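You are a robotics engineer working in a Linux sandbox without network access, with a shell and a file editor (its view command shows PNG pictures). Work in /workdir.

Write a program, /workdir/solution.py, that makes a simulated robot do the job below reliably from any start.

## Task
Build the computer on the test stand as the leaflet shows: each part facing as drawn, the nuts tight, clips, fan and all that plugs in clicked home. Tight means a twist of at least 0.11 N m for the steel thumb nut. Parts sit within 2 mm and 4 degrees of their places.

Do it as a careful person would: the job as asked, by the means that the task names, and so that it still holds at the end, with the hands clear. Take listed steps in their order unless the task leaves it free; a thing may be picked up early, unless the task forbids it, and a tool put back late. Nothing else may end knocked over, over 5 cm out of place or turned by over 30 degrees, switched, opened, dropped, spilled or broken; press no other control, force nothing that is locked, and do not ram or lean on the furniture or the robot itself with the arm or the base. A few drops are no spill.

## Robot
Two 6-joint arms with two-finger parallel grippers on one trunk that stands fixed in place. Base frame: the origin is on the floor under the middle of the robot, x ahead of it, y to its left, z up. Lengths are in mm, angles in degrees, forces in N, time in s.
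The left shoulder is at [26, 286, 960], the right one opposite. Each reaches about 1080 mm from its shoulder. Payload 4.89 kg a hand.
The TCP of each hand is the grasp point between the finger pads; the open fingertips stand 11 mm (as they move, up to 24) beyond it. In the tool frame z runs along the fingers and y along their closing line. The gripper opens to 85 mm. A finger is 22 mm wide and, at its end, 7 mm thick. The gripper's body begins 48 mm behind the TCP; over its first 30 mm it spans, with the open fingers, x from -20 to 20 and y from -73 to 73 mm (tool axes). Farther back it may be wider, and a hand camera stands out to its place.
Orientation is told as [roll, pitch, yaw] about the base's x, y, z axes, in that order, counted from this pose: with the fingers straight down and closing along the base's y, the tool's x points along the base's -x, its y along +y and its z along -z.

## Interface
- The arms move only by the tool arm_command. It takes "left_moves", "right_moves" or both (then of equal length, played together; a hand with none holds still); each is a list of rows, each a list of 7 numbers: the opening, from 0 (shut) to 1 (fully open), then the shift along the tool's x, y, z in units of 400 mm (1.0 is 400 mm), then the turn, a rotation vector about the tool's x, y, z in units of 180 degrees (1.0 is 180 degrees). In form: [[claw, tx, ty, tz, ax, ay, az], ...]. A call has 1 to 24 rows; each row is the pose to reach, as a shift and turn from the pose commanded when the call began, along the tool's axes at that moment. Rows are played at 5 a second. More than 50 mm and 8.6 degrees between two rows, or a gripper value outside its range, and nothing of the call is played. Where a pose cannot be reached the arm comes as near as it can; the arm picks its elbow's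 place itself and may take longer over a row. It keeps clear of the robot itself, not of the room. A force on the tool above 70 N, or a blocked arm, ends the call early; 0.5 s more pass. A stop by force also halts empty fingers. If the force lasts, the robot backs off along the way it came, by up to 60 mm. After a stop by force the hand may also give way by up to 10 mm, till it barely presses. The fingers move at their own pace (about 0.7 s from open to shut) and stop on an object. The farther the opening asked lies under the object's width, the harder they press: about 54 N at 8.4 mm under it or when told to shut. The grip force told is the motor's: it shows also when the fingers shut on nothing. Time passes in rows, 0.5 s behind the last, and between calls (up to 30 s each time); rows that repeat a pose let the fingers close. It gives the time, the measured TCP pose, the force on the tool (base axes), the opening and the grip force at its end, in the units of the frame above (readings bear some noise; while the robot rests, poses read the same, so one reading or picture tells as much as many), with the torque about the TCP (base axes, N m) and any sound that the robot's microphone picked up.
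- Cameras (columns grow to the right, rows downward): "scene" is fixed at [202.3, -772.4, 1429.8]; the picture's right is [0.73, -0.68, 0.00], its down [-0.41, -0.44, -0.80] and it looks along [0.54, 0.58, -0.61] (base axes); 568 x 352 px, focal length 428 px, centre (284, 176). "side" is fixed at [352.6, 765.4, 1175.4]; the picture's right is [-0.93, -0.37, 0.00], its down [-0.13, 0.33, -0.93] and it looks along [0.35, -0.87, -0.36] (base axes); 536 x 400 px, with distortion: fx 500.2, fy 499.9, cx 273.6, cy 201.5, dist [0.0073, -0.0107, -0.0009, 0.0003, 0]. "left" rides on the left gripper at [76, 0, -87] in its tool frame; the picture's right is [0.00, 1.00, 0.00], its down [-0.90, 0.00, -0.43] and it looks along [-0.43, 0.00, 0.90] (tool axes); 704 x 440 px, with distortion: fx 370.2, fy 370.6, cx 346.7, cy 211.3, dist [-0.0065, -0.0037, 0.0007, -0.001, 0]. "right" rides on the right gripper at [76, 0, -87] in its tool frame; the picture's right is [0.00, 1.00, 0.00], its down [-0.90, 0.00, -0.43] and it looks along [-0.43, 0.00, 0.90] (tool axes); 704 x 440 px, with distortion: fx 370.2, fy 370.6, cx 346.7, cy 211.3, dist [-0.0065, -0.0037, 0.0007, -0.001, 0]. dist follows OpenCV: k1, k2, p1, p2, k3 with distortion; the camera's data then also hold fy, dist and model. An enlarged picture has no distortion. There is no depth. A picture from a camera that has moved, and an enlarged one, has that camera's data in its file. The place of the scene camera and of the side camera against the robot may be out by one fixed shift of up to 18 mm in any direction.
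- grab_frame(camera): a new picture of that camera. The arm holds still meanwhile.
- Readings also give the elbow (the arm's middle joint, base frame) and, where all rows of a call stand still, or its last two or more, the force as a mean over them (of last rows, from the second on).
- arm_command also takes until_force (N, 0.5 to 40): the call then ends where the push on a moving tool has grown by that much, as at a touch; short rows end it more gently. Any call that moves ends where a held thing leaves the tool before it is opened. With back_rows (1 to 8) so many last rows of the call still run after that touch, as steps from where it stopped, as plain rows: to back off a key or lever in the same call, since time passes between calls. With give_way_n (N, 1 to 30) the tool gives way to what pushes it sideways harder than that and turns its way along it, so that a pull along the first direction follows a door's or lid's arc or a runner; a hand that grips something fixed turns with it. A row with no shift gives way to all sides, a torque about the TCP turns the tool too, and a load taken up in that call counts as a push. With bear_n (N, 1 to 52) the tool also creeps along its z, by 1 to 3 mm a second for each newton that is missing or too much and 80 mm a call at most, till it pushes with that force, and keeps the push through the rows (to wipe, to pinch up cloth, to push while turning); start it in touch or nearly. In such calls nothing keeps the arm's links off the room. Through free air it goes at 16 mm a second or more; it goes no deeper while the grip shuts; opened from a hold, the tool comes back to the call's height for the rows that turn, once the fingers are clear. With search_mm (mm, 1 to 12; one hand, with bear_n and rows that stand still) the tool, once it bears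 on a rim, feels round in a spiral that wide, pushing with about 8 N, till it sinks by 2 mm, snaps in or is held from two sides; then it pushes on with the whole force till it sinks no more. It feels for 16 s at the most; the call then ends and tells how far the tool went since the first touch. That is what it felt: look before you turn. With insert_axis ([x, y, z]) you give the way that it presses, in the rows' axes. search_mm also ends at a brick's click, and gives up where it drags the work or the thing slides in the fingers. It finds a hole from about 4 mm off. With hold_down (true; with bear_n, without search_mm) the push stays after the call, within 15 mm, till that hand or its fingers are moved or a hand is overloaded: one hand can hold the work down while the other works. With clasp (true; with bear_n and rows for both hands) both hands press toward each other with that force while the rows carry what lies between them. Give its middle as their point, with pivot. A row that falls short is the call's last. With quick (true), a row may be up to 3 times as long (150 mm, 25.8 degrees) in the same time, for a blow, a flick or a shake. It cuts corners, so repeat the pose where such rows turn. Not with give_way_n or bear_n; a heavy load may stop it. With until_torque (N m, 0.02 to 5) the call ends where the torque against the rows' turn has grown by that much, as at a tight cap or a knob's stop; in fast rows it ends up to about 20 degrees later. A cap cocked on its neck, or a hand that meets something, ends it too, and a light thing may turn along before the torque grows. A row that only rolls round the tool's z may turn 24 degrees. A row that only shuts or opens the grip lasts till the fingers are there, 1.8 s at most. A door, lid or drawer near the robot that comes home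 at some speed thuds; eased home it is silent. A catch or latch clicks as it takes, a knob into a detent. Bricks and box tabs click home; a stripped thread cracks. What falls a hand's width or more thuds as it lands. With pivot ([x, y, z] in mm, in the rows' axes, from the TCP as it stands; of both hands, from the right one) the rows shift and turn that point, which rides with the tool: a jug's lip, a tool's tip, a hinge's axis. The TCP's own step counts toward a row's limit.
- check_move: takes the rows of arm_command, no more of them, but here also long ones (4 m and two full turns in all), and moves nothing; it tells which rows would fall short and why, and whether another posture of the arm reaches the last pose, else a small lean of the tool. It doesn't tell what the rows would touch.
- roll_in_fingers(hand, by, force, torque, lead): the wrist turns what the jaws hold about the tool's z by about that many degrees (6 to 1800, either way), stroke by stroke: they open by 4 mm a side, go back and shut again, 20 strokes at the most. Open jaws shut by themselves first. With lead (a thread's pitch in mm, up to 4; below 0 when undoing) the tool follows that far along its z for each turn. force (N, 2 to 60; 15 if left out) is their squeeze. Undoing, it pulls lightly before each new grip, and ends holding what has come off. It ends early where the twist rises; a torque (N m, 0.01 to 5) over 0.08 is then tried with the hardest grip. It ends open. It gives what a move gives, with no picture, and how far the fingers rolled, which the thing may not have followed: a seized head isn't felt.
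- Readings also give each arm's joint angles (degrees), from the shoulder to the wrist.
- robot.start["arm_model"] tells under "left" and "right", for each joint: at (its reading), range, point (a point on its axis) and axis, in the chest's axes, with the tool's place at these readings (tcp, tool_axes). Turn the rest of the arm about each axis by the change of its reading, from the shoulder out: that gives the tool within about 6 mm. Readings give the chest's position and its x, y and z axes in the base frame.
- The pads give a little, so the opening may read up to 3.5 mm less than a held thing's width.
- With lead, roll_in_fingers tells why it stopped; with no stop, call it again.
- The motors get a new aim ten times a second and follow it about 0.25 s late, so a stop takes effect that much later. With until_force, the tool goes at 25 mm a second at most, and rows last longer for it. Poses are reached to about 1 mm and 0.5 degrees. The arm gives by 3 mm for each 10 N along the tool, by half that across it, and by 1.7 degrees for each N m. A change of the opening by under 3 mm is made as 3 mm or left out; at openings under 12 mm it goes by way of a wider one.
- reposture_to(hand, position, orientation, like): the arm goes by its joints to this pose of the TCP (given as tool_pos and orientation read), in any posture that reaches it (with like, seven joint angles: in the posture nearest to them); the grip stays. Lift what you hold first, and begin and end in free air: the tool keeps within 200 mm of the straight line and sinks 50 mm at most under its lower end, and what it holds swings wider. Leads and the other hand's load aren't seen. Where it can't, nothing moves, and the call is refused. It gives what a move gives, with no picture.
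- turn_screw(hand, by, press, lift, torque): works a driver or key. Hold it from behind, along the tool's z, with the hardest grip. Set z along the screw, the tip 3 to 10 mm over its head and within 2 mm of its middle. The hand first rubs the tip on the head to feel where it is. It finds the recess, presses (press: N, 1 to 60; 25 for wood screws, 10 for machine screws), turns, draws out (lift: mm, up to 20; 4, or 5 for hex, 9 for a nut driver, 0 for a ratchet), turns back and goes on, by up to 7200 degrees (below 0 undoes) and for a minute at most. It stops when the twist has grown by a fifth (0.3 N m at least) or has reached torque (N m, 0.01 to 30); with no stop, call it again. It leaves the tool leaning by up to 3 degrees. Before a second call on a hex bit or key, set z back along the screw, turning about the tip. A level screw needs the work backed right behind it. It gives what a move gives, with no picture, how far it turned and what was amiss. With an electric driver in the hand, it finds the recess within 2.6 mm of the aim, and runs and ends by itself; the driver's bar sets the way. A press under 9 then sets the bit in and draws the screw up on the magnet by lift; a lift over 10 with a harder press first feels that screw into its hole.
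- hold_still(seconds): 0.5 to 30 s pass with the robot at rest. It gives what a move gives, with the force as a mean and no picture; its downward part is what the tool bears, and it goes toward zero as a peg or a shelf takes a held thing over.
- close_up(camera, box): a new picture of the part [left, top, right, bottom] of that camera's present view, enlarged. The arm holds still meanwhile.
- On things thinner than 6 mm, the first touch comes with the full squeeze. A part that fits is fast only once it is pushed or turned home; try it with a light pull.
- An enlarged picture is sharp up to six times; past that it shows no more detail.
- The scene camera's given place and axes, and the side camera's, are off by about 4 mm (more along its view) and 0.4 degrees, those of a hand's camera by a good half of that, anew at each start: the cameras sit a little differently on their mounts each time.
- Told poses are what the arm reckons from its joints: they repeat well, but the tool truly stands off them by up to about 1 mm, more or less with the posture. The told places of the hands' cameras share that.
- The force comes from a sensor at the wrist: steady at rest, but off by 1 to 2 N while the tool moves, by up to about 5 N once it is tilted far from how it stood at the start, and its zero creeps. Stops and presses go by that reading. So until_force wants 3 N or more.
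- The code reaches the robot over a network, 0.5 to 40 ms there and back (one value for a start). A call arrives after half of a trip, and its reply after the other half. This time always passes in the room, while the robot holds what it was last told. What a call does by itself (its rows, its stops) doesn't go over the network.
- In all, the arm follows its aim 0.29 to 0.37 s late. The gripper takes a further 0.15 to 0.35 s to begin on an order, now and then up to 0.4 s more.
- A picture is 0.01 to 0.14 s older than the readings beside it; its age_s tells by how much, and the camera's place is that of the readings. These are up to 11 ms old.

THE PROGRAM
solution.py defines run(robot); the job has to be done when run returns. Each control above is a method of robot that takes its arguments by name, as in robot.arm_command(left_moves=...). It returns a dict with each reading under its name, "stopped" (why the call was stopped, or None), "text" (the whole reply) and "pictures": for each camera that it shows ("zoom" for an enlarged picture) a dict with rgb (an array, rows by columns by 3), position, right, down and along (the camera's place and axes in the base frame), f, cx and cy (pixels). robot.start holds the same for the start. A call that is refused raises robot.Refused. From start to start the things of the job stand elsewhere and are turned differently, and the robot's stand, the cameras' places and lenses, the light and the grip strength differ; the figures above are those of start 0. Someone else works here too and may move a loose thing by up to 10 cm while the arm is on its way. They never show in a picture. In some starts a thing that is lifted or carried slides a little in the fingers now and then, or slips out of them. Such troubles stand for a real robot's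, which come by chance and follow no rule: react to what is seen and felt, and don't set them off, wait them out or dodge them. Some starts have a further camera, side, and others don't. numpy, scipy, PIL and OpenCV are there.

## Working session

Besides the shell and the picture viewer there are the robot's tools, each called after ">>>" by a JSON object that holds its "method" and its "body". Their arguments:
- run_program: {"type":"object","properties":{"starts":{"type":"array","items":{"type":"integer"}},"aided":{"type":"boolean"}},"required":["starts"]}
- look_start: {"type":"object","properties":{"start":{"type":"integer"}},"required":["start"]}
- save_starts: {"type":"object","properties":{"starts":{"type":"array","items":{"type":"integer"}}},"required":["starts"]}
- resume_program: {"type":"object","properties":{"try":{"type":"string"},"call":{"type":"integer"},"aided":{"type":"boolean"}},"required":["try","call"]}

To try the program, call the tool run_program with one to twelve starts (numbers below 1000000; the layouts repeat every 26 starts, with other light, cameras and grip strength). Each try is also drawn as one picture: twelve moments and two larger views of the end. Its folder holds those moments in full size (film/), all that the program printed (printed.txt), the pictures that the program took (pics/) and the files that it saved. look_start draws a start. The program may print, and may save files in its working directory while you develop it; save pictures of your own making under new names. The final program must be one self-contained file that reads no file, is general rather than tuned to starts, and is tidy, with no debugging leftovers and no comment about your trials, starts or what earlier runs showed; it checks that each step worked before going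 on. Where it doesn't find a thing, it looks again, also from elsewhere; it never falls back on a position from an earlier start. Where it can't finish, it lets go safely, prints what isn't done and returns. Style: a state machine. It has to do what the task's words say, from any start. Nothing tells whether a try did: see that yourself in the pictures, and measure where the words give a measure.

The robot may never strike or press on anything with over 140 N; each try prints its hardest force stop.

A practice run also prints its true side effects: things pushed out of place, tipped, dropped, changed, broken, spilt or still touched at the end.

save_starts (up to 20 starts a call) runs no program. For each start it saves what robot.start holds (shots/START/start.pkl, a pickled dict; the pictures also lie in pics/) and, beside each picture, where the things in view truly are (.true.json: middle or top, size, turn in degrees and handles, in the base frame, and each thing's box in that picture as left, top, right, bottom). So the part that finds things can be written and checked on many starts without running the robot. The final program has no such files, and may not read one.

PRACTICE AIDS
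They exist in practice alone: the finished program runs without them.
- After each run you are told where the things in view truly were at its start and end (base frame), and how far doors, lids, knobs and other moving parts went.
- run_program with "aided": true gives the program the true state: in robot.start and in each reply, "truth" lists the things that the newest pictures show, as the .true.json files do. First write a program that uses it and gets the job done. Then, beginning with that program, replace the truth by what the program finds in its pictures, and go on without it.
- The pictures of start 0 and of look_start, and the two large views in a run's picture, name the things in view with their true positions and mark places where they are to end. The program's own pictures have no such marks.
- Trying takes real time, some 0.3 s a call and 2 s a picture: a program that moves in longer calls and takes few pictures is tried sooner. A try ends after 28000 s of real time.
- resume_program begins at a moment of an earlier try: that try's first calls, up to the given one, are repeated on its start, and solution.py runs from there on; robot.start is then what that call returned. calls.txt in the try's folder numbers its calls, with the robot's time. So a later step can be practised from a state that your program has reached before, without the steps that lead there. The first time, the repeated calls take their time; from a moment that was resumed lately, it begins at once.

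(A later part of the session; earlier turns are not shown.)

View /workdir/v/a.png

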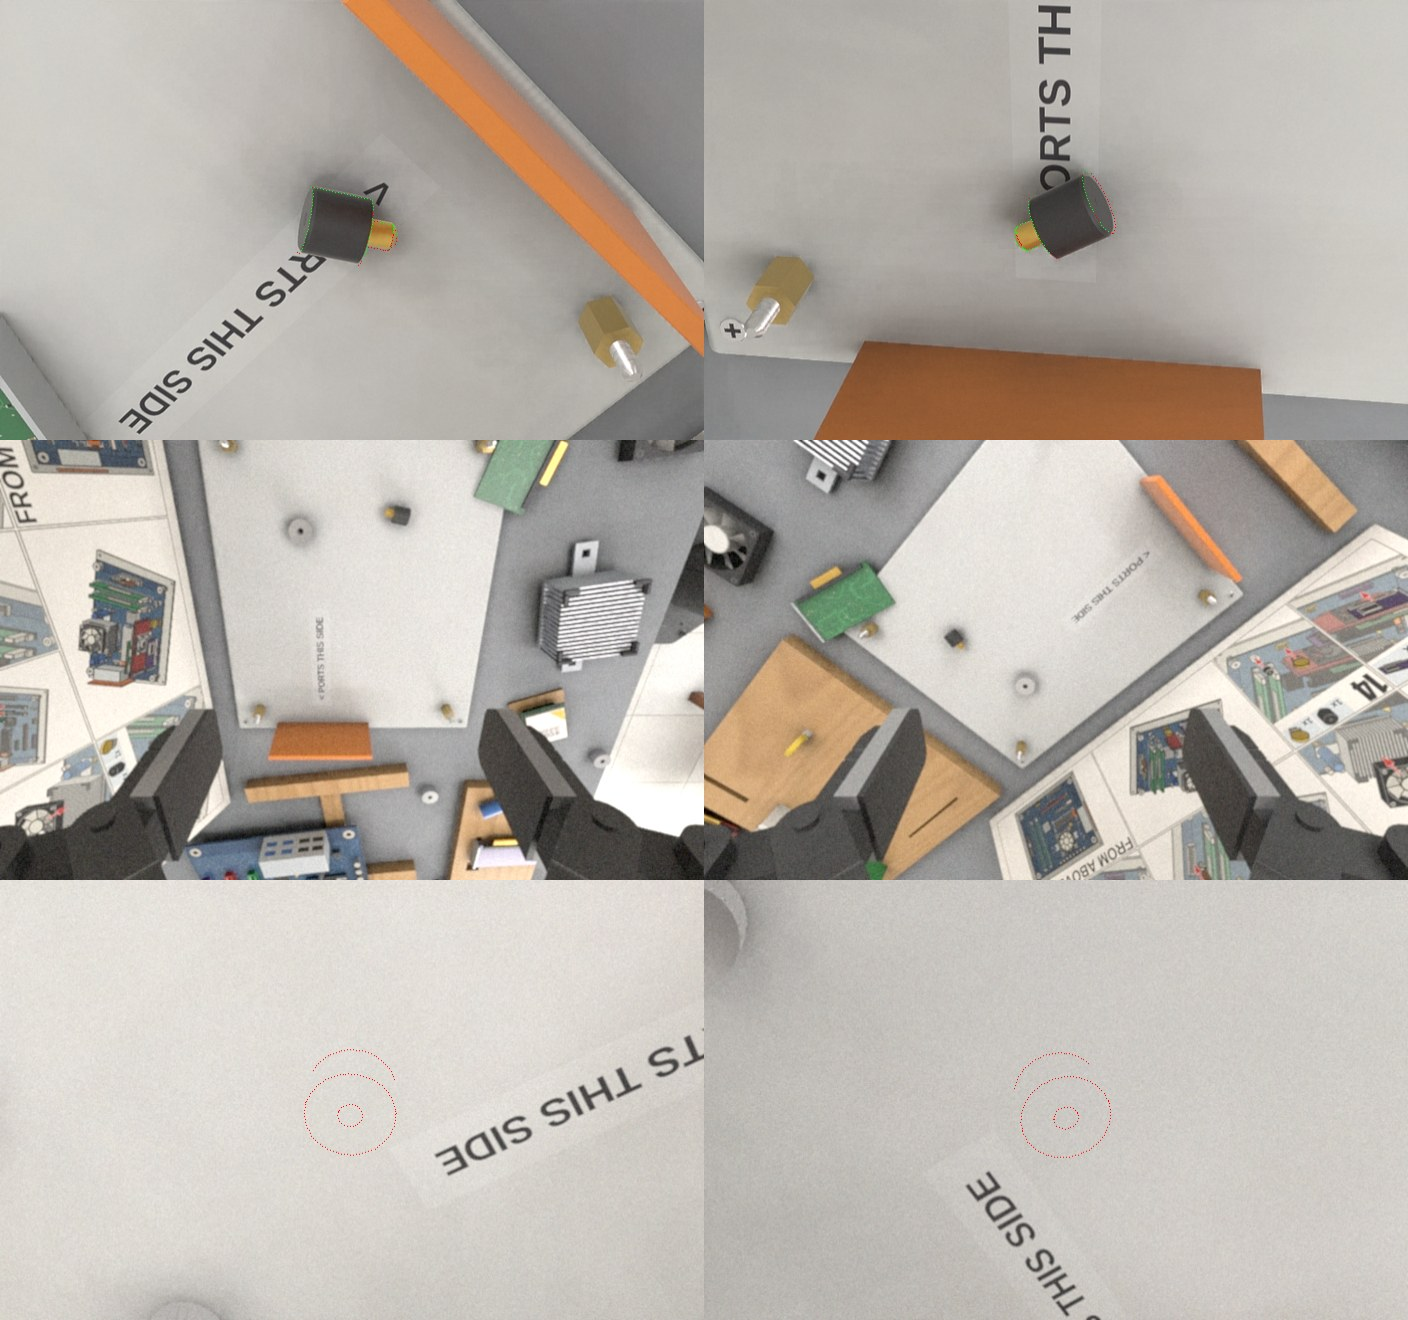

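```bash
cd /workdir && cat src/h_detect.py; grep -E "DRAG|way_aside.*R|power" runs/037_start30/log.txt | cut -c1-140 | head -20
```

```text
# ----------------------------------------------------------------------------
# Finding things: templates are tried on the view from above, and the best places are fitted.
# ----------------------------------------------------------------------------

EDGE_BINS = 8
UNSEEN = 0.45


class Template:
    """What a kind shows from above with one side up: patches of colour and edges, as probe points."""

    def __init__(self, kind, up):
        shape, size = kind.shape, 110
        self.rest = shape.resting(up)
        grain = shape.radius / 50
        above = View(np.zeros((size, size, 3), np.uint8), 5000 / grain, (54.5, 54.5), pose(EZ * 5000, np.diag([1, -1, -1])), 1.0)
        pixels = np.indices((size, size), float).reshape(2, -1).T
        depth, owner, colours, _ = trace([(shape, self.rest)], above, pixels)
        points = above.position + above.rays(pixels) * np.where(owner == 0, depth, 5000)[:, None]
        broad, thin = [], []
        for colour in np.unique(colours[owner == 0], axis=0):
            mask = np.all(colours == colour, axis=1).reshape(size, size)
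            cells = mask.sum() * (grain / kind.cell) ** 2
            patch = np.random.default_rng(0).permutation(points[mask.ravel()])[:int(np.clip(math.sqrt(cells), 4, 16))]
            if cells > 10:
                width = 2 * (ndimage.distance_transform_edt(mask).max() - 0.5) * grain
                (broad if width > 1.4 * kind.cell else thin).append((tuple(colour), patch, cells))
        telling = max(broad + thin, key=lambda patch: length(colour_features(patch[0])[1:]))
        mostly_broad = sum(cells for _, _, cells in broad) > 2.3 * sum(cells for _, _, cells in thin)
        self.patches = broad + [patch for patch in thin if patch is telling or not mostly_broad]
        edges = EdgeSamples(shape, self.rest, above, 0.1)
        chosen = np.searchsorted(np.cumsum(edges.clear) / edges.clear.sum(), (np.arange(32) + 0.5) / 32)
        self.edge_headings = np.degrees(np.arctan2(-edges.across[chosen, 1], edges.across[chosen, 0]))
        self.probes = np.concatenate([patch for _, patch, _ in self.patches] + [edges.points[chosen]])
        self.sizes = np.array([len(patch) for _, patch, _ in self.patches] + [len(chosen)])
        self.radius = float(length(points[owner == 0, :2]).max())
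        turns = kind.turns if abs(up[2]) > 0.5 else 1
        count = 1 if turns == ROUND else math.ceil(2 * math.pi * self.radius / turns / (1.6 * kind.cell))
        self.yaws = np.arange(count) * 360.0 / turns / count


@functools.lru_cache(maxsize=None)
def template_of(kind, up):
    return Template(kind, vec(*up))


class TopView:
    """A view laid on a level plane round a point, with maps of where each colour and each edge direction shows."""

    def __init__(self, view, middle, radius, rim, cell):
        self.view, self.cell, self.level = view, cell, middle[2]
        self.size = 2 * int((1.1 * (radius + rim) + 10) / cell) + 1
        self.corner = middle[:2] - cell * (self.size // 2)
        rows, columns = np.indices((self.size, self.size))
        self.places = self.corner + cell * np.stack([columns, rows], -1)
        pixels, depth = view.project(np.dstack([self.places, np.full(rows.shape, self.level)]))
        self.seen = view.holds(pixels, 1) & (depth > 20) & ~view.behind_fingers(pixels)
        stride = int(np.clip(round(0.5 * cell * view.scale_at(middle)), 1, 4))
        self.features = view.sample(pixels, stride)
        self.edges = self._edge_maps(0.03 + 2 * view.grain(stride))
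        self.any_edge = functools.reduce(np.maximum, self.edges) * self.seen
        self.wanted = self.seen & (length(self.places - middle[:2]) < radius)
        self._colours = {}

    def _widened(self, values):
        values = cv2.dilate(np.where(self.seen, values, UNSEEN).astype(np.float32), np.ones((3, 3)))
        return cv2.blur(values, (2, 2), anchor=(0, 0)) / 2 + cv2.blur(values, (2, 2), anchor=(1, 1)) / 2

    def _edge_maps(self, floor):
        gx, gy = (cv2.Sobel(self.features, cv2.CV_32F, *order, scale=0.25) for order in ((1, 0), (0, 1)))
        xx, xy, yy = dot(gx, gx)[..., 0], dot(gx, gy)[..., 0], dot(gy, gy)[..., 0]
        strength = (xx + yy) / (xx + yy + (2 * floor) ** 2)
        double = np.arctan2(2 * xy, xx - yy)
        return [self._widened(strength * np.maximum(np.cos(double - np.float32(2 * np.pi * k / EDGE_BINS)), 0))
                for k in range(EDGE_BINS)]

    def colour(self, colour):
        if colour not in self._colours:
            expected = expected_features(vec(*colour), EZ).astype(np.float32)
            self._colours[colour] = self._widened(colour_match(self.features, expected))
        return self._colours[colour]

    def _seeds(self, template):
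        """The cells round which all of a template's colours, and edges, show in about the right amounts."""
        window = (2 * int(template.radius / self.cell) + 1,) * 2
        amounts = [cv2.boxFilter(np.maximum(self.colour(colour) - UNSEEN, 0), -1, window, normalize=False) / (0.55 * cells)
                   for colour, _, cells in template.patches]
        shares = np.minimum(amounts + [cv2.blur(self.any_edge, window) / 0.25], 1)
        return self.places[(shares.prod(0) > 0.25) & self.wanted]

    def _values(self, template, seeds, probes, every=1):
        """For some of the probes, each yaw (or every second) and each seed, the value of the probe's map."""
        eye, angles = self.view.position, template.yaws[::every]
        points = template.probes[probes]
        grow = ((eye[2] - self.level) / (eye[2] - self.level - points[:, 2]))[:, None, None]
        starts = np.rint((eye[:2] + (seeds - eye[:2]) * grow - self.corner) / self.cell)
        offsets = points[:, None, :1] * direction(angles) + points[:, None, 1:2] * direction(angles + 90)
        patch_layers = np.repeat(EDGE_BINS + np.arange(len(template.patches)), template.sizes[:-1])
        bins = np.rint((template.edge_headings[:, None] + angles) * EDGE_BINS / 180) % EDGE_BINS
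        layers = np.vstack([np.tile(patch_layers[:, None], len(angles)), bins])[probes]
        steps = np.rint(offsets * grow / self.cell) @ (1, self.size, 0) + layers * self.size ** 2
        maps = np.array(self.edges + [self.colour(colour) for colour, _, _ in template.patches])
        return maps.take(steps.astype(np.intp)[:, :, None] + (starts @ (1, self.size)).astype(np.intp)[:, None], mode="clip")

    def matches(self, template, count):
        """The best places of a template, as (score, pose)."""
        seeds, probes = self._seeds(template), np.arange(len(template.probes))
        most = max(80, 6000 // len(template.yaws))
        if len(seeds) > most:
            pieces = np.array_split(seeds, math.ceil(len(seeds) / (4 * most)))
            rough = np.concatenate([self._values(template, piece, probes[::3], 2).sum(0).max(0) for piece in pieces])
            seeds = seeds[np.argsort(-rough)[:most]]
        if not len(seeds):
            return []
        means = np.array([part.mean(0) for part in np.split(self._values(template, seeds, probes), np.cumsum(template.sizes)[:-1])])
        scores = (means[-1] * np.exp(np.average(np.log(0.05 + 0.95 * means[:-1]), 0, template.sizes[:-1]))).T
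        best, found = scores.max(1), []
        while len(found) < count and best.max() > 0.15:
            k = best.argmax()
            found.append((best[k], pose((*seeds[k], self.level), rot(EZ, template.yaws[scores[k].argmax()])) @ template.rest))
            best[length(seeds - seeds[k]) < max(0.35 * template.radius, 10)] = 0
        return found


def candidates(kinds, sights, all_ups=False):
    """Template matches for each kind, the best first, as (score, pose, view).  Sights are (view, middle, radius)."""
    found = {kind: [] for kind in kinds}
    for view, middle, radius in sights:
        for cell in {kind.cell for kind in kinds}:
            alike = [kind for kind in kinds if kind.cell == cell]
            top = TopView(view, middle, radius, max(kind.shape.radius for kind in alike), cell)
            for kind in alike:
                for up in kind.ups + kind.other_ups * all_ups:
                    found[kind] += [(*match, view) for match in top.matches(template_of(kind, tuple(up)), 3 * kind.count)]
    return {kind: sorted(matches, key=lambda match: -match[0]) for kind, matches in found.items()}


def best_views(views, point, count=3):
    """The views that show a point largest, and well inside the picture."""
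    rated = []
    for view in views:
        pixel, depth = view.project(point)
        if depth > 20 and view.holds(pixel, 12) and not view.behind_fingers(pixel):
            rated.append((view.scale_at(point) * unit(view.position - point)[2] ** 2, view))
    return [view for _, view in sorted(rated, key=lambda item: -item[0])[:count]]


def judge(kind, placed, views, others):
    """How well a placed thing explains the views, from 0 to about 1."""
    edges = edge_quality(kind.shape, placed, views, others, budget=200, tolerance=0.5)[0]
    return kind.faint * edges * colour_quality(kind.shape, placed, views, others)


def spun(kind, placed, spin):
    """A pose turned about the thing's middle by a rotation given in its own frame."""
    return placed @ pose(kind.shape.centre - spin @ kind.shape.centre, spin)


def look_alikes(kind, placed):
    """The other ways round that have nearly the outline of a pose."""
    spins = [rot(axis, 180) for axis in (EX, EY, EZ)[:0 if kind is NUT else 1 if kind.turns > 1 else 3]]
    return [spun(kind, placed, spin) for spin in spins + [rot(EZ, 90), rot(EZ, -90)] * (kind is PROCESSOR)]


def near_misses(kind, placed):
    """The poses that a fit may have just missed: levelled, and shifted by one fin."""
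    level = spun(kind, placed, rot_between(kind.side_up(placed), placed[2, :3]))
    pitch = EX * 3.55 if kind is COOLER else EY * 4 if kind is STICK else None
    return [level] + ([] if pitch is None else [level @ pose(pitch), level @ pose(-pitch)])


def refine(kind, start, views, others, reach, thorough=False):
    """Fit a kind to views from a rough pose, trying the other ways round, too.  Gives (score, pose)."""
    lean, budget, finest = 12 if kind.grips else 0.3, 250 if thorough else 120, 0.6 if thorough else 1.0

    def rated(placed):
        return judge(kind, placed, views, others) * kind.likelihood(placed), placed

    def fitted(placed, within):
        prior = placed, stiffness((3 * within, 3 * within, 12 if kind.grips else 1), (lean, lean, 10))
        return rated(fit_shape(kind.shape, placed, views, within, prior, others, budget=budget, finest=finest).pose)

    def best_of(results):
        return max(results, key=lambda result: result[0])

    best = fitted(start, reach)
    if best[0] > 0.08:
        rivals = sorted(map(rated, look_alikes(kind, best[1])), key=lambda result: -result[0])[:1 + thorough]
        best = best_of([best] + [fitted(placed, 2) for score, placed in rivals if score > 0.6 * best[0]])
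        best = best_of([best] + [fitted(placed, 2.5) for placed in near_misses(kind, best[1]) * thorough])
    return best


def hole_contrasts(placed, views):
    """For a clip's two ends, how much darker the middle is than the rim; not a number for an end that does not show."""
    ring, contrasts = direction(np.arange(0, 360, 30)), []
    for height, outward in ((0, -EZ), (34, EZ)):
        view = min(views, key=lambda v: angle_between(placed[:3, :3] @ outward, v.position - placed[:3, 3]))
        middle, rim = (np.median(view.sample(view.project(apply(placed, ring * radius + EZ * height))[0])[:, 0]) for radius in (1.3, 4.3))
        shows = angle_between(placed[:3, :3] @ outward, view.position - placed[:3, 3]) < 72
        contrasts.append(rim - middle if shows else np.nan)
    return vec(*contrasts)


def clip_way_round(placed, views):
    """A clip's pose with its hole at the end that shows one."""
    lower, upper = np.nan_to_num(hole_contrasts(placed, views), nan=0.15)
    return placed if lower >= upper else spun(CLIP, placed, rot(EX, 180))
[81]   discovered [('mainboard', 0.53, [-275, 20, 30]), ('rack', 0.65, [275, -7, 8]), ('block', 0.92, [-285, -160, 6]), ('graphics card', 0.
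[89]   relocate power module True 0.51 [120.3  85.7  12.7][-177.8  -74.7   -4.6] moved [ 0.2  0.9 -0.5] err 
[89] CHOOSE power module step 0 t=176 cpu=20 
[152] LOCATE power module step 0 t=313 cpu=24 
[156]   relocate power module True 0.53 [120.5  85.9  12.4][-177.5  -74.9   -4.8] moved [ 0.2 -0.2 -0.3] err 
[156] DRAG power module step 0 t=321 cpu=27 
[162] CHOOSE power module step 0 t=339 cpu=27 
[162] LOCATE power module step 0 t=339 cpu=27 
[166]   relocate power module True 0.51 [121.4  64.3   9.2][-172.6  -78.8   -8.1] moved [ 3.5 -1.  -1.9] err 
[166] PICK power module step 0 t=347 cpu=29 
[172] CARRY power module step 0 t=359 cpu=29 
[172] PUT_DOWN power module step 0 t=359 cpu=29 r17/t10/w52 in part [18.   0.  16.2][  0. -80.   0.]
[177] CHOOSE power module step 0 t=372 cpu=29 
[884] LOCATE power module step 13 t=2080 cpu=61 
[889]   relocate power module True 0.60 [-345.  -192.8   19.3][-178.5  -84.2   88.5] moved [ 0.2 -0.1 -1.1] err 
[889] PICK power module step 13 t=2094 cpu=61 
[895] CARRY power module step 13 t=2105 cpu=61 
[895] PASS_OVER power module step 13 t=2105 cpu=61 
[904] CARRY power module step 13 t=2126 cpu=62 
[904] INSERT power module step 13 t=2126 cpu=62 r3/t0/w8 in part [ 0.9 -2.5 39.3][180.  -0. -90.]
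```

```bash
cd /workdir; ls; wc -l src/*.py; cat cfg.py; nproc; free -g; df -h . | tail -1
```

```text
cfg.py
exp
old
pics
runs
shots
solution.py
src
start0
tools
v
   136 src/a_geom.py
    76 src/b_kin.py
   134 src/c_solid.py
   234 src/d_models.py
   298 src/e_fit.py
    85 src/f_clear.py
   217 src/g_kinds.py
   210 src/h_detect.py
   263 src/i_scene.py
   182 src/j_arm.py
   105 src/k_travel.py
    31 src/l_calib.py
   360 src/m_plan.py
   162 src/n_crew.py
   321 src/o_hands.py
   259 src/p_job.py
  3073 total
stop_step=99
2
               total        used        free      shared  buff/cache   available
Mem:               3           0           3           0           0           3
Swap:              0           0           0
/dev/vda        252G  6.9G   75G   9% /
```

```bash
cd /workdir; cat src/p_job.py
```

```text
# ----------------------------------------------------------------------------
# The job, as a state machine.
# ----------------------------------------------------------------------------

MOST_SETBACKS = 12
MOST_INSERTIONS = 4

# Ever wider searches of the whole bench: the views' tilt and turn, and the shift of their places.
SEARCHES = [(22, 60, 50), (22, -60, -50), (38, 0, 75)]


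class State(enum.Enum):
    CALIBRATE = enum.auto()
    SURVEY = enum.auto()
    CHOOSE = enum.auto()
    SEARCH = enum.auto()
    LOCATE = enum.auto()
    DRAG = enum.auto()
    PICK = enum.auto()
    CARRY = enum.auto()
    PASS_OVER = enum.auto()
    PUT_DOWN = enum.auto()
    INSERT = enum.auto()
    PRESS = enum.auto()
    TIGHTEN = enum.auto()
    CHECK = enum.auto()
    RECOVER = enum.auto()
    FINISH = enum.auto()
    DONE = enum.auto()


class Job:
    """Goes through the leaflet's steps.  Each state is the method of its name and gives the next state."""

    def __init__(self, robot):
        self.robot = robot
        self.arms = [Arm(robot, "left"), Arm(robot, "right")]
        self.crew = self.scene = None
        self.step = 0
        self.thing = self.way = self.hint = None
        self.aside = self.clicked = False
        self.setbacks = self.searches = self.insertions = self.presses = 0

    def run(self, state=State.CALIBRATE):
        while state is not State.DONE:
            try:
                state = getattr(self, state.name.lower())()
            except (Trouble, self.robot.Refused) as trouble:
                print(f"{state.name.lower()}: {trouble}")
                self.setbacks += 1
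                state = State.DONE if state is State.FINISH else State.FINISH if self.setbacks > MOST_SETBACKS else State.RECOVER

    @property
    def kind(self):
        return STEPS[self.step][0]

    @property
    def base(self):
        """What the present step's part goes onto."""
        return self.scene.stand if self.kind is BOARD else self.scene.of_kind(BOARD)[0]

    @property
    def seat(self):
        return self.base.pose @ STEPS[self.step][1]

    def _lose(self, thing, place):
        """Forget a thing that is not where it was thought to be, and look for it round a place."""
        self.scene.things.remove(thing)
        if thing.score < SURE:
            self.scene.false_sightings.append((thing.kind, thing.centre))
        self.thing, self.hint = None, place
        return State.SEARCH

    def _unseat(self):
        """Take the part that failed in its seat for a loose thing again."""
        self.thing.seat, self.thing.exact, self.presses = None, False, 0
        raise Trouble(f"the {self.kind.name} is not in its seat")

    def calibrate(self):
        stand = look_for_stand(self.arms, vec(-40, -5, 30) + 12 * (self.setbacks % 3 - 1) * bool(self.setbacks))
        if stand is None:
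            raise Trouble("the test stand is not in sight")
        self.scene = Scene(stand)
        crew = Crew(self.arms, self.scene)
        crew.calibrate_cameras()
        self.crew = crew
        return State.SURVEY

    def survey(self):
        middle = self.scene.stand.pose[:3, 3] + 10 * EZ
        sights = self.crew.survey(0, 0, 0) + self.crew.sweep([middle], 30, 0, 255)
        self.scene.discover(sights, [BOARD] + FIXTURES + PARTS[1:])
        self.scene.discover(sights, PARTS, True)
        self.scene.find_pedestal(sights)
        return State.CHOOSE

    def choose(self):
        """Pick the thing to deal with: all parts have to be known, and the seat free, before the mainboard covers the stand."""
        if self.step == len(STEPS) or self.setbacks > MOST_SETBACKS:
            return State.FINISH
        loose = [thing for thing in self.scene.things if thing.loose]
        wanted = PARTS if self.kind is BOARD and self.searches < 2 else [self.kind]
        parts = [thing for thing in loose if thing.kind is self.kind]
        doubtful = [thing for thing in loose if thing.score < SURE and thing.kind in wanted]
        if doubtful:
            self.thing = doubtful[0]
            return State.CHOOSE if self.crew.locate(self.thing) else self._lose(self.thing, self.thing.centre)
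        if not parts or (wanted is PARTS and any(self.scene.missing(kind) for kind in PARTS)):
            return State.SEARCH
        part = min(parts, key=lambda thing: length(thing.centre - self.seat[:3, 3]) + 200 * (len(thing.failed_grasps) + thing.stuck))
        low, high = self.kind.shape.low - 14, self.kind.shape.high + 14
        floor = self.base.pose[2, 3] - self.seat[2, 3]
        room = Boxes.at([((low[0], high[0]), (low[1], high[1]), (floor + 1, high[2] + 40))], self.seat)
        self.thing = (self.scene.loose_in(room, part) + [part])[0]
        self.aside = self.thing is not part
        return State.LOCATE

    def search(self):
        """Look for missing things: round the last hint, else over the whole bench from ever new sides."""
        if self.hint is not None:
            place, self.hint = self.hint * (1, 1, 0) + (self.scene.level + 6) * EZ, None
            sights = self.crew.sweep([place], 18, 70, 290) + self.crew.sweep([place], 18, -70, 290)
        elif self.searches < len(SEARCHES):
            sights = self.crew.survey(*SEARCHES[self.searches])
            self.searches += 1
            self.scene.false_sightings.clear()
        else:
            print(f"no {self.kind.name} was found")
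            return State.FINISH
        self.scene.discover(sights, FIXTURES + PARTS, True)
        return State.CHOOSE

    def locate(self):
        """Find the chosen thing exactly, and a way to take it up; what lies on it or too near goes aside first."""
        thing, planner = self.thing, self.crew.planner
        if not self.crew.locate(thing):
            self.setbacks += thing.score >= SURE
            return self._lose(thing, thing.centre)
        cover = self.scene.lying_on(thing)
        if not cover:
            self.way = (None if self.aside else planner.way_to_seat(thing, self.seat)) or planner.way_aside(thing)
            if self.way:
                return State.PICK if self.way.grasp else State.DRAG
            thing.stuck = True
        self.setbacks += 1
        self.thing, self.aside = cover or self.scene.nearest_loose(thing), True
        if not self.thing or self.setbacks > MOST_SETBACKS:
            raise Trouble(f"no hand gets at the {thing.kind.name}")
        return State.LOCATE

    def drag(self):
        self.setbacks += 1
        self.crew.drag(self.way, self.thing)
        self.scene.unstick()
        return State.CHOOSE

    def pick(self):
        self.crew.pick(self.way)
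        self.insertions = 0
        return State.CARRY

    def carry(self):
        """Decide where the held thing goes: into its seat, to the other hand, or down on the bench."""
        arm, planner = self.crew.holder, self.crew.planner
        if self.aside or self.insertions >= MOST_INSERTIONS:
            self.way = planner.way_down(arm, arm.grasp, self.thing.pose, None if self.aside else self.seat)
        else:
            self.way = planner.way_on(arm, self.seat)
        if not self.way:
            raise Trouble(f"there is no free spot for the {self.thing.kind.name}")
        return State.INSERT if self.way.seats else State.PUT_DOWN if self.way.arm is arm else State.PASS_OVER

    def pass_over(self):
        self.insertions += 1
        self.crew.pass_over(self.way)
        self.insertions -= 1
        return State.CARRY

    def put_down(self):
        self.crew.put_down(self.way)
        self.setbacks += not self.aside
        self.scene.unstick()
        return State.CHOOSE

    def insert(self):
        self.insertions += 1
        self.hint = self.thing.centre if self.kind is BOARD else None
        self.clicked = self.crew.insert(self.way, self.base)
        self.thing.pose = self.thing.seat = self.seat
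        return State.TIGHTEN if self.kind is NUT else State.CHECK

    def press(self):
        self.presses += 1
        self.clicked = self.crew.press(self.thing, self.base)
        self.way = None
        return State.CHECK

    def tighten(self):
        self.presses += 1
        self.way = self.crew.tighten(self.thing, self.base)
        self.clicked = True
        return State.CHECK

    def check(self):
        """See that the part sits in its seat, from where the hand is and, in doubt, from two sides."""
        needs_click = (self.kind.clicks or self.kind is NUT) and not self.clicked
        for arm in (self.way.arm, None) if self.way else (None,):
            sideways, height, turn = self.crew.seat_error(self.thing, self.base, arm)
            home = sideways < 1.6 and height < (2.5 if self.clicked and self.kind.clicks else 1.2) and turn < 3
            if home:
                break
        if home and (not needs_click or (self.presses >= 2 and height < 0.5 and self.kind is not NUT)):
            print(f"{self.kind.name} fitted")
            self.step += 1
            self.thing = None
            self.setbacks = self.searches = self.presses = 0
            self.scene.unstick()
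            return State.CHOOSE if self.hint is None else State.SEARCH
        if sideways < 2.5 and turn < 10 and height < self.kind.entry and self.presses < (6 if self.kind is NUT else 3):
            return State.TIGHTEN if self.kind is NUT else State.PRESS
        return self._unseat()

    def recover(self):
        """Get the hands clear and find out what they hold."""
        if not self.crew:
            return State.CALIBRATE
        for arm in sorted(self.arms, key=lambda arm: bool(arm.grasp)):
            arm.aim = arm.pose
            if arm.grasp:
                arm.draw_back(EZ, 10 + arm.grasp.thing.kind.entry)
            elif arm.asked < FULL_OPENING:
                arm.let_go(min(max(arm.asked, arm.opening + 6), FULL_OPENING))
        arm = self.crew.holder
        if arm and self.crew.still_holds(arm):
            return State.CARRY
        if arm:
            place, arm.grasp = apply(arm.held_pose, self.thing.kind.shape.centre), None
            return self._lose(self.thing, place)
        if self.thing and self.thing.seat is not None:
            self.way, self.clicked = None, self.clicked and self.kind is not NUT
            return State.CHECK
        return State.CHOOSE if len(self.scene.things) > 2 else State.SURVEY

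    def finish(self):
        """Lay down what is still held, take the hands clear and tell what is not done."""
        if self.step < len(STEPS):
            print("not done: " + ", ".join(kind.name for kind, _ in STEPS[self.step:]))
        arm = self.crew and self.crew.holder
        if arm:
            self.crew.lay_off(arm)
        for arm in self.arms if self.crew else ():
            self.crew.park(arm)
        return State.DONE


def run(robot):
    Job(robot).run()
```

```bash
cd /workdir; cat src/m_plan.py
```

```text
# ----------------------------------------------------------------------------
# Planning: which hand takes a part, how, and by what way it comes to its seat.
# ----------------------------------------------------------------------------

MOST_TILT = 66.0
FINGER_GAP, GRAZING_GAP, BODY_GAP = 0.6, -0.4, 4.0
HOVER, LIFT = 5.0, 35.0
AWKWARD, DEAD_END = 26.0, 120.0
NUT_WIDTH, LEAST_HOLD = 16.0, 6.6
TURNS = Rotation.random(900, random_state=1).as_matrix()


def fingertip_heights(tools, widths):
    """How high the lowest corner of the fingertips stands at each tool pose."""
    x, y, z, height = np.moveaxis(tools[..., 2, :], -1, 0)
    return height + z * fingertip_reach(widths) - 11 * np.abs(x) - (widths / 2 + 9) * np.abs(y)


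class Site:
    """Poses at which one hand may take a part or let it go, with what each grasp costs at each of them.

    Reach is worked out for all grasps at once, room only for those that come into question.
    """

    def __init__(self, arm, grasps, poses, obstacles, floor, lift, retreat, gap=FINGER_GAP):
        self.arm, self.grasps, self.obstacles, self.retreat, self.gap = arm, grasps, obstacles, retreat, gap
        self.tools = poses @ grasps.tools[:, None]
        tilts = angle_between(self.tools[..., :3, 2], -EZ)
        usable = (tilts < MOST_TILT) & (fingertip_heights(self.tools, grasps.widths[:, None]) > floor + gap)
        tools = self.tools[usable]
        ease = np.min([arm.kinematics.ease(t) for t in (tools, shifted(tools, EZ * lift), backed(tools, retreat))], 0)
        self.costs = np.full(tilts.shape, np.inf)
        self.costs[usable] = np.where(ease > JOINT_MARGIN, (tilts[usable] / 25) ** 2 + 12 / np.maximum(ease, 1), np.inf)
        self.checked = np.zeros(len(tilts), bool)

    def check(self, rows):
        """Add what lack of room costs these grasps."""
        rows = rows[~self.checked[rows]]
        self.checked[rows] = True
        for width in np.unique(self.grasps.widths[rows]):
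            alike = rows[self.grasps.widths[rows] == width]
            row, column = np.nonzero(np.isfinite(self.costs[alike]))
            if len(row):
                self.costs[alike[row], column] += self._room_costs(self.tools[alike[row], column], width)

    def _room_costs(self, tools, width):
        costs = np.full(len(tools), np.inf)
        narrow = Boxes.at(finger_spans(width + 4, width), tools).gaps(self.obstacles, 3)
        fits = narrow > self.gap
        if fits.any():
            tools, narrow, roomy = tools[fits], narrow[fits], min(width + 13, FULL_OPENING)
            wide = Boxes.at(finger_spans(roomy), tools).gaps(self.obstacles, 1)
            body = Boxes.joined([Boxes.at(body_spans(roomy), tools)] + [
                link_boxes(self.arm.kinematics, self.arm.kinematics.solve(t)) for t in (tools, backed(tools, self.retreat))])
            body = body.gaps(self.obstacles, 12)
            cramped = 4 / np.maximum(narrow, 0.8) + 8 * np.maximum(0.8 - narrow, 0) + 1.5 * (wide < 0.5)
            costs[fits] = np.where(body > BODY_GAP, cramped + 12 / np.maximum(body, 1), np.inf)
        return costs

    def tool(self, row):
        return self.tools[row, self.costs[row].argmin()]


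def cheapest_grasps(sites, count=1, limit=np.inf):
    """The cheapest grasps that fit at all the sites, one of each group, as (cost, row)."""
    grasps, checked = sites[0].grasps, np.zeros(len(sites[0].checked), bool)
    chunk = max(24, 240 // max(site.costs.shape[1] for site in sites))
    while True:
        totals = grasps.costs + sum(site.costs.min(1) for site in sites)
        order = np.argsort(totals)[:np.sum(totals < limit)]
        sure = order[checked[order]]
        leaders = sure[np.sort(np.unique(grasps.groups[sure], return_index=True)[1])][:count]
        bound = totals[leaders[-1]] if len(leaders) == count else limit
        rows = order[~checked[order] & (totals[order] + 2.3 * len(sites) < bound)][:chunk]
        if not len(rows):
            return [(totals[row], row) for row in leaders]
        checked[rows] = True
        for site in sites:
            site.check(rows)
            rows = rows[np.isfinite(site.costs[rows].min(1))]


class Way:
    """A hand's way to a part or with it: the tool's pose at its end, the grasp, and what all that follows costs.

    seats tells that it ends in the part's seat; shift is by how much the fingertips then drag the part.
    """

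    def __init__(self, cost, arm, tool, grasp, seats=False, shift=None):
        self.cost, self.arm, self.tool, self.grasp, self.seats, self.shift = cost, arm, tool, grasp, seats, shift


def cheapest(ways):
    return min((way for way in ways if way), key=lambda way: way.cost, default=None)


class Planner:
    """Finds ways in a scene."""

    def __init__(self, scene, arms):
        self.scene, self.arms = scene, arms

    def other(self, arm):
        return self.arms[arm is self.arms[0]]

    def pick_site(self, arm, thing, placed=None, rough=None):
        """Each grasp's cost at a thing where it lies, or at another place; what failed on it before costs more."""
        poses = thing.pose[None] if rough else thing.kind.equals(thing.pose if placed is None else placed)
        site = Site(arm, rough or thing.kind.grasps, poses, self.scene.obstacles([thing]), self.scene.level, LIFT, APPROACH,
                    GRAZING_GAP if rough else FINGER_GAP)
        for tool in thing.failed_grasps:
            shift, turn = distance(site.tools, tool)
            site.costs += 5 * np.exp(-(shift / 8) ** 2 - (turn / 25) ** 2)
        return site

    def seat_site(self, arm, thing, seat, grasps, gap=FINGER_GAP):
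        kind, rise = thing.kind, thing.kind.entry + HOVER + 8
        turns = pose(rotation=yaws(48)) if kind is NUT else kind.symmetries
        return Site(arm, grasps, shifted(seat, kind.drop * EZ) @ turns, self.scene.obstacles([thing]),
                    seat[2, 3] - 45, rise - kind.drop, rise, gap)

    @staticmethod
    def _way(cost, site, row, thing):
        grasps = site.grasps
        return Way(cost, site.arm, site.tool(row), Grasp(thing, inverse(grasps.tools[row]), grasps.widths[row], grasps.exact))

    def _direct(self, picks, seats, thing):
        best = None
        for pick in sorted(picks, key=lambda site: site.costs.min()):
            for cost, row in cheapest_grasps([pick, seats[pick.arm]], limit=best.cost if best else np.inf):
                best = self._way(cost, pick, row, thing)
        return best

    def _way_aside(self, thing, rough):
        picks = [self.pick_site(arm, thing, rough=rough) for arm in self.arms]
        ways = [self._way(cost, site, row, thing) for site in picks for cost, row in cheapest_grasps([site], 10)]
        return next((way for way in sorted(ways, key=lambda way: way.cost) if self.way_down(way.arm, way.grasp, way.tool @ way.grasp.hold)), None)

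    def way_aside(self, thing):
        """The best way to take a thing up in order to lay it on a free spot; if need be a rough pinch, or a drag."""
        way = self._way_aside(thing, None)
        if thing.kind is BOARD or (way and way.cost < AWKWARD):
            return way
        rough = rough_grasps(thing.kind.shape, thing.pose)
        return cheapest([way, rough and self._way_aside(thing, rough), self.way_to_drag(thing)])

    def _free_shifts(self, thing):
        """The shifts over the bench in which a thing meets nothing, as (what they and the pick after them cost, shift)."""
        obstacles = self.scene.obstacles([thing])

        def room(shift):
            path = shifted(thing.pose, np.linspace(0, 1, 12)[:, None] * shift + 2 * EZ)
            return Boxes.at(thing.kind.shape.hull, path, 0).gaps(obstacles, 2)[0]

        ways = direction(heading(self.scene.stand.pose[:3, 0]) + np.arange(0, 360, 22.5))
        for shift in np.concatenate([25 * ways, 55 * ways]):
            place = self.scene.local(thing.centre + shift)
            if room(shift) > room(0 * shift) - 1 and all(low < x < high for x, (low, high) in zip(place, FREE_BENCH[:2])):
                picks = [self.pick_site(arm, thing, shifted(thing.pose, shift)) for arm in self.arms]
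                yield min([cost for site in picks for cost, _ in cheapest_grasps([site])] + [np.inf]) + length(shift) / 25, shift

    def way_to_drag(self, thing):
        """The best way to draw a thing, under shut fingertips, to where a hand gets at it more easily."""
        points = apply(thing.pose, thing.kind.shape.wire)
        top = points[points[:, 2] > points[:, 2].max() - 2.5].mean(0)
        ways = []
        for onward, shift in sorted(self._free_shifts(thing), key=lambda choice: choice[0])[:3]:
            for arm, (extra, point) in itertools.product(self.arms, enumerate([top, thing.centre * (1, 1, 0) + top[2] * EZ])):
                start, end = (self._leaning_site(arm, thing, place, 0.0, range(0, 51, 10), [0], [0], 24) for place in (point, point + shift))
                costs = (start.costs + end.costs) / 4 + onward / 2 + 6 + extra + 3 * len(thing.failed_grasps)
                if np.isfinite(costs.min()):
                    ways.append(Way(costs.min(), arm, start.tools.reshape(-1, 4, 4)[costs.argmin()], None, shift=shift))
        return cheapest(ways)

    def way_to_seat(self, thing, seat):
        """The best way to take a thing up so that it reaches its seat, directly or by way of the other hand."""
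        picks = [self.pick_site(arm, thing) for arm in self.arms]
        seats = {arm: self.seat_site(arm, thing, seat, thing.kind.grasps) for arm in self.arms}
        best = self._direct(picks, seats, thing)
        if thing.kind is BOARD or (best and best.cost < AWKWARD):
            return best
        for pick in picks:
            givers = cheapest_grasps([pick], 70)
            takers = self._takers(seats[self.other(pick.arm)], thing) if givers else []
            for cost, row in givers:
                if not takers or (best and cost + takers[0][0] + 4 > best.cost):
                    break
                way = self._way(cost, pick, row, thing)
                meeting = self._handover(pick.arm, way.grasp, takers, best.cost - cost if best else np.inf)
                if meeting:
                    way.cost += meeting.cost
                    best = cheapest([best, way])
        return best

    def way_on(self, arm, seat):
        """Where a held thing goes next on its way to a seat: into it, to the other hand, or down for a better grasp."""
        grasp = arm.grasp
        passable = grasp.exact and grasp.thing.kind is not BOARD
        way = self.way_in(arm, grasp, seat) if grasp.exact else None
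        if passable and not (way and way.cost < AWKWARD):
            way = cheapest([way, self.way_over(arm, seat)])
        way = way or self.way_down(arm, grasp, grasp.thing.pose, seat)
        if passable and not (way and way.cost < DEAD_END):
            return self.way_over(arm, seat, and_back=True) or way
        return way

    def way_in(self, arm, grasp, seat):
        """The tool's pose at the seat for a grasp that is had already."""
        site = self.seat_site(arm, grasp.thing, seat, Grasps.single(inverse(grasp.hold), grasp.width), GRAZING_GAP)
        return cheapest(Way(cost, arm, shifted(site.tool(0), -grasp.thing.kind.drop * EZ), grasp, True) for cost, _ in cheapest_grasps([site]))

    def _ways_down(self, arm, grasp, up):
        """For each yaw the best way to a free spot, as (way, the thing's pose there); fingers that stand out let it fall a little."""
        thing = grasp.thing
        spots, costs = self.scene.free_spots(thing, up, [user.kinematics.base for user in self.arms])
        if not len(spots):
            return []
        grounds = np.min(spots[:, 2, :3] @ thing.kind.shape.vertices.T, axis=1) + spots[:, 2, 3]
        falls = np.maximum(grounds + 0.3 - fingertip_heights(spots @ inverse(grasp.hold), grasp.width), 0)
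        site = Site(arm, Grasps.single(inverse(grasp.hold), grasp.width), shifted(spots, falls[:, None] * EZ),
                    self.scene.obstacles([thing]), self.scene.level, 20, 20, GRAZING_GAP)
        site.check(np.arange(1))
        costs = np.where(falls < 15, site.costs[0] + costs + falls, np.inf)
        best = costs.reshape(-1, SPOT_YAWS).argmin(0) * SPOT_YAWS + np.arange(SPOT_YAWS)
        return [(Way(costs[k], arm, site.tools[0, k], grasp), spots[k]) for k in best if np.isfinite(costs[k])]

    def way_down(self, arm, grasp, lain, seat=None):
        """The way to a free spot where a held thing will lie as it has lain, and from which it best gets to a seat.

        A nut that stood on its rim is let go leaning, so that it falls flat.
        """
        thing, up = grasp.thing, grasp.thing.kind.side_up(lain)
        ups = [up, lain[2, :3]] if grasp.exact and angle_between(up, lain[2, :3]) > 8 else [lain[2, :3], up]
        if thing.kind is NUT and abs(up[2]) < 0.5:
            ups, seat = [unit(up + 1.3 * EZ), unit(up - 1.3 * EZ)] + ups, None
        ways = next(filter(None, (self._ways_down(arm, grasp, side) for side in ups)), [])
        if seat is not None:
            seats = {user: self.seat_site(user, thing, seat, thing.kind.grasps) for user in self.arms}
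            for way, spot in ways:
                picks = [self.pick_site(user, thing, spot) for user in self.arms]
                onward = self._direct(picks, seats, thing)
                way.cost += min(onward.cost, 60) if onward else DEAD_END + self._unhandiness(picks, spot, seat, thing)
        return cheapest(way for way, _ in ways)

    @staticmethod
    def _unhandiness(picks, placed, seat, thing):
        """For a thing with no direct way to its seat: how hard it is to take up, or for the board, how far it has yet to turn."""
        if thing.kind is BOARD:
            return distance(placed, seat)[1] / 4
        return min([cost for site in picks for cost, _ in cheapest_grasps([site])] + [DEAD_END])

    def way_over(self, giver, seat, and_back=False):
        """The other hand's way to take over what the giver holds, to fit it or to give it back in a better grasp.

        The way's tool pose fixes where the two hands meet.
        """
        thing = giver.grasp.thing
        takers = self._takers(self.seat_site(giver if and_back else self.other(giver), thing, seat, thing.kind.grasps), thing)
        return self._handover(giver, giver.grasp, self._go_betweens(takers, thing) if and_back and takers else takers)

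    def _go_betweens(self, takers, thing):
        """Grasps from which one of the takers can take over, in the takers' form."""
        grasps = thing.kind.grasps
        order = np.argsort(grasps.costs)
        rows = order[np.unique(grasps.groups[order], return_index=True)[1]]
        tools, widths = grasps.tools[rows], grasps.widths[rows]
        onward = [cost + self._crowding(Grasp(thing, inverse(tool), width), tools, widths) for cost, tool, width in takers[:24:3]]
        return list(zip(grasps.costs[rows] + np.min(onward, 0), tools, widths))

    @staticmethod
    def _crowding(grasp, tools, widths):
        """What nearness to a hand in a grasp costs a second hand at tool poses in the thing's frame."""
        opened, costs = min(grasp.width + 14, FULL_OPENING), np.zeros(len(tools))
        first = Boxes.at(finger_spans(opened, grasp.width) + body_spans(opened), inverse(grasp.hold))
        for width in np.unique(widths):
            alike = widths == width
            gaps = Boxes.at(finger_spans(width + 14, width) + body_spans(width + 14), tools[alike]).gaps(first, 12)
            costs[alike] = np.where(gaps > 2.2, 16 / np.maximum(gaps, 1), np.inf)
        return costs

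    @staticmethod
    def _takers(site, thing):
        """Grasps that fit at a seat, as (cost, tool in the thing's frame, width), the cheapest first."""
        return [(cost, like @ site.grasps.tools[row], site.grasps.widths[row])
                for cost, row in cheapest_grasps([site], 240 // len(thing.kind.symmetries)) for like in thing.kind.symmetries]

    def _handover(self, giver, grasp, takers, limit=np.inf):
        if not takers:
            return None
        costs, tools, widths = map(np.array, zip(*takers))
        costs += self._crowding(grasp, tools, widths)
        for k in np.argsort(costs)[:4]:
            if costs[k] + 3 < limit:
                taking = Grasp(grasp.thing, inverse(tools[k]), widths[k])
                for cost, meeting in self._meeting(giver, grasp, taking):
                    return Way(costs[k] + cost, self.other(giver), meeting @ tools[k], taking)
        return None

    def _meeting(self, giver, giving, taking):
        """Yields (cost, pose of the thing) for places over the bench at which both hands can hold it."""
        taker, shape = self.other(giver), giving.thing.kind.shape
        hands = ((giver, inverse(giving.hold)), (taker, inverse(taking.hold)))
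        tilts = np.array([angle_between(TURNS @ tool[:3, 2], -EZ) for _, tool in hands])
        turns = np.argsort(tilts.max(0))[:160]
        places, place_costs = self.scene.meeting_places()
        poses = pose(places[:, None] - TURNS[turns] @ shape.centre, TURNS[turns]).reshape(-1, 4, 4)
        ease = np.min([arm.kinematics.ease(backed(poses @ tool, way)) for arm, tool in hands for way in (0, APPROACH + 10)], 0)
        costs = (place_costs[:, None] + (tilts.max(0)[turns] / 50) ** 2).ravel() + 25 / np.maximum(ease, 1)
        usable = np.flatnonzero(ease > 8)
        usable = usable[np.argsort(costs[usable])][:60]
        if not len(usable):
            return
        obstacles = self.scene.obstacles([giving.thing])
        postures = [arm.kinematics.solve(poses[usable] @ tool) for arm, tool in hands]
        gaps = np.minimum(giver.boxes(postures[0], giving.width + 14, giving).gaps(obstacles, 25),
                          taker.boxes(postures[1], taking.width + 14).gaps(obstacles, 25))
        for k in np.flatnonzero(gaps > 20):
            links = [link_boxes(arm.kinematics, q[k:k + 1]) for (arm, _), q in zip(hands, postures)]
            if min(links[0].gaps(taker.boxes(postures[1][k], 40), 25)[0], links[1].gaps(giver.boxes(postures[0][k], 40), 25)[0]) > 20:
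                yield costs[usable[k]], poses[usable[k]]

    def _leaning_site(self, arm, thing, point, width, leans, sides, heights, count):
        """A site for fingertips over a point of a thing, leaning and shifted along their width, at many yaws.

        The pads always reach down to LEAST_HOLD over the point.
        """
        tools, costs = [], []
        for lean, side, height in itertools.product(leans, sides, heights):
            turn = rot(EY, lean) @ FINGERS_DOWN
            tips = vec(side + 5 * turn[0, 2], 0, height + 11 * abs(turn[2, 0]))
            across, _, beyond = (LEAST_HOLD * EZ - tips) @ turn
            if abs(across) < 11 and beyond < 0:
                tools.append(pose(tips - turn[:, 2] * fingertip_reach(width), turn))
                costs.append((side / 4) ** 2 + height / 2 + (lean / 20) ** 2)
        rows = np.arange(len(tools))
        grasps = Grasps(np.array(tools), np.full(len(rows), width), np.array(costs), rows)
        site = Site(arm, grasps, pose(point, yaws(count)), self.scene.obstacles([thing]), point[2] - 1, 14, 14, GRAZING_GAP)
        for chunk in np.array_split(rows, math.ceil(len(rows) / 5)):
            site.check(chunk)
        return site

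    def way_to_press(self, thing):
        """The best pose of shut fingers on the top of a thing that sits in its seat."""
        top = apply(thing.pose, EZ * thing.kind.shape.high[2])
        sites = [self._leaning_site(arm, thing, top, 0.0, range(-30, 31, 5), [0], [0], 24) for arm in self.arms]
        return cheapest(Way(cost, site.arm, site.tool(row), None) for site in sites for cost, row in cheapest_grasps([site]))

    def strokes(self, arm, nut):
        """The best arc over which a hand can turn a nut on its stud: (cost, tool at the arc's start, degrees)."""
        arcs = []
        for choices in (([0], [0], [2]), (range(-33, 34, 2), range(-9, 10, 3), (2, 3, 4))):
            site = self._leaning_site(arm, nut, nut.pose[:3, 3], NUT_WIDTH, *choices, 72)
            for stroke in (10, 15, 20, 30, 40, 60, 90, 135, 180, 270):
                worst = np.max([np.roll(site.costs, k, 1) for k in range(stroke // 5 + 1)], 0) + site.grasps.costs[:, None]
                arcs.append((worst.min() + 300 / stroke, site.tools.reshape(-1, 4, 4)[worst.argmin()], stroke))
            if min(arc[0] for arc in arcs) < 12:
                break
        return min(arcs, key=lambda arc: arc[0])
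```

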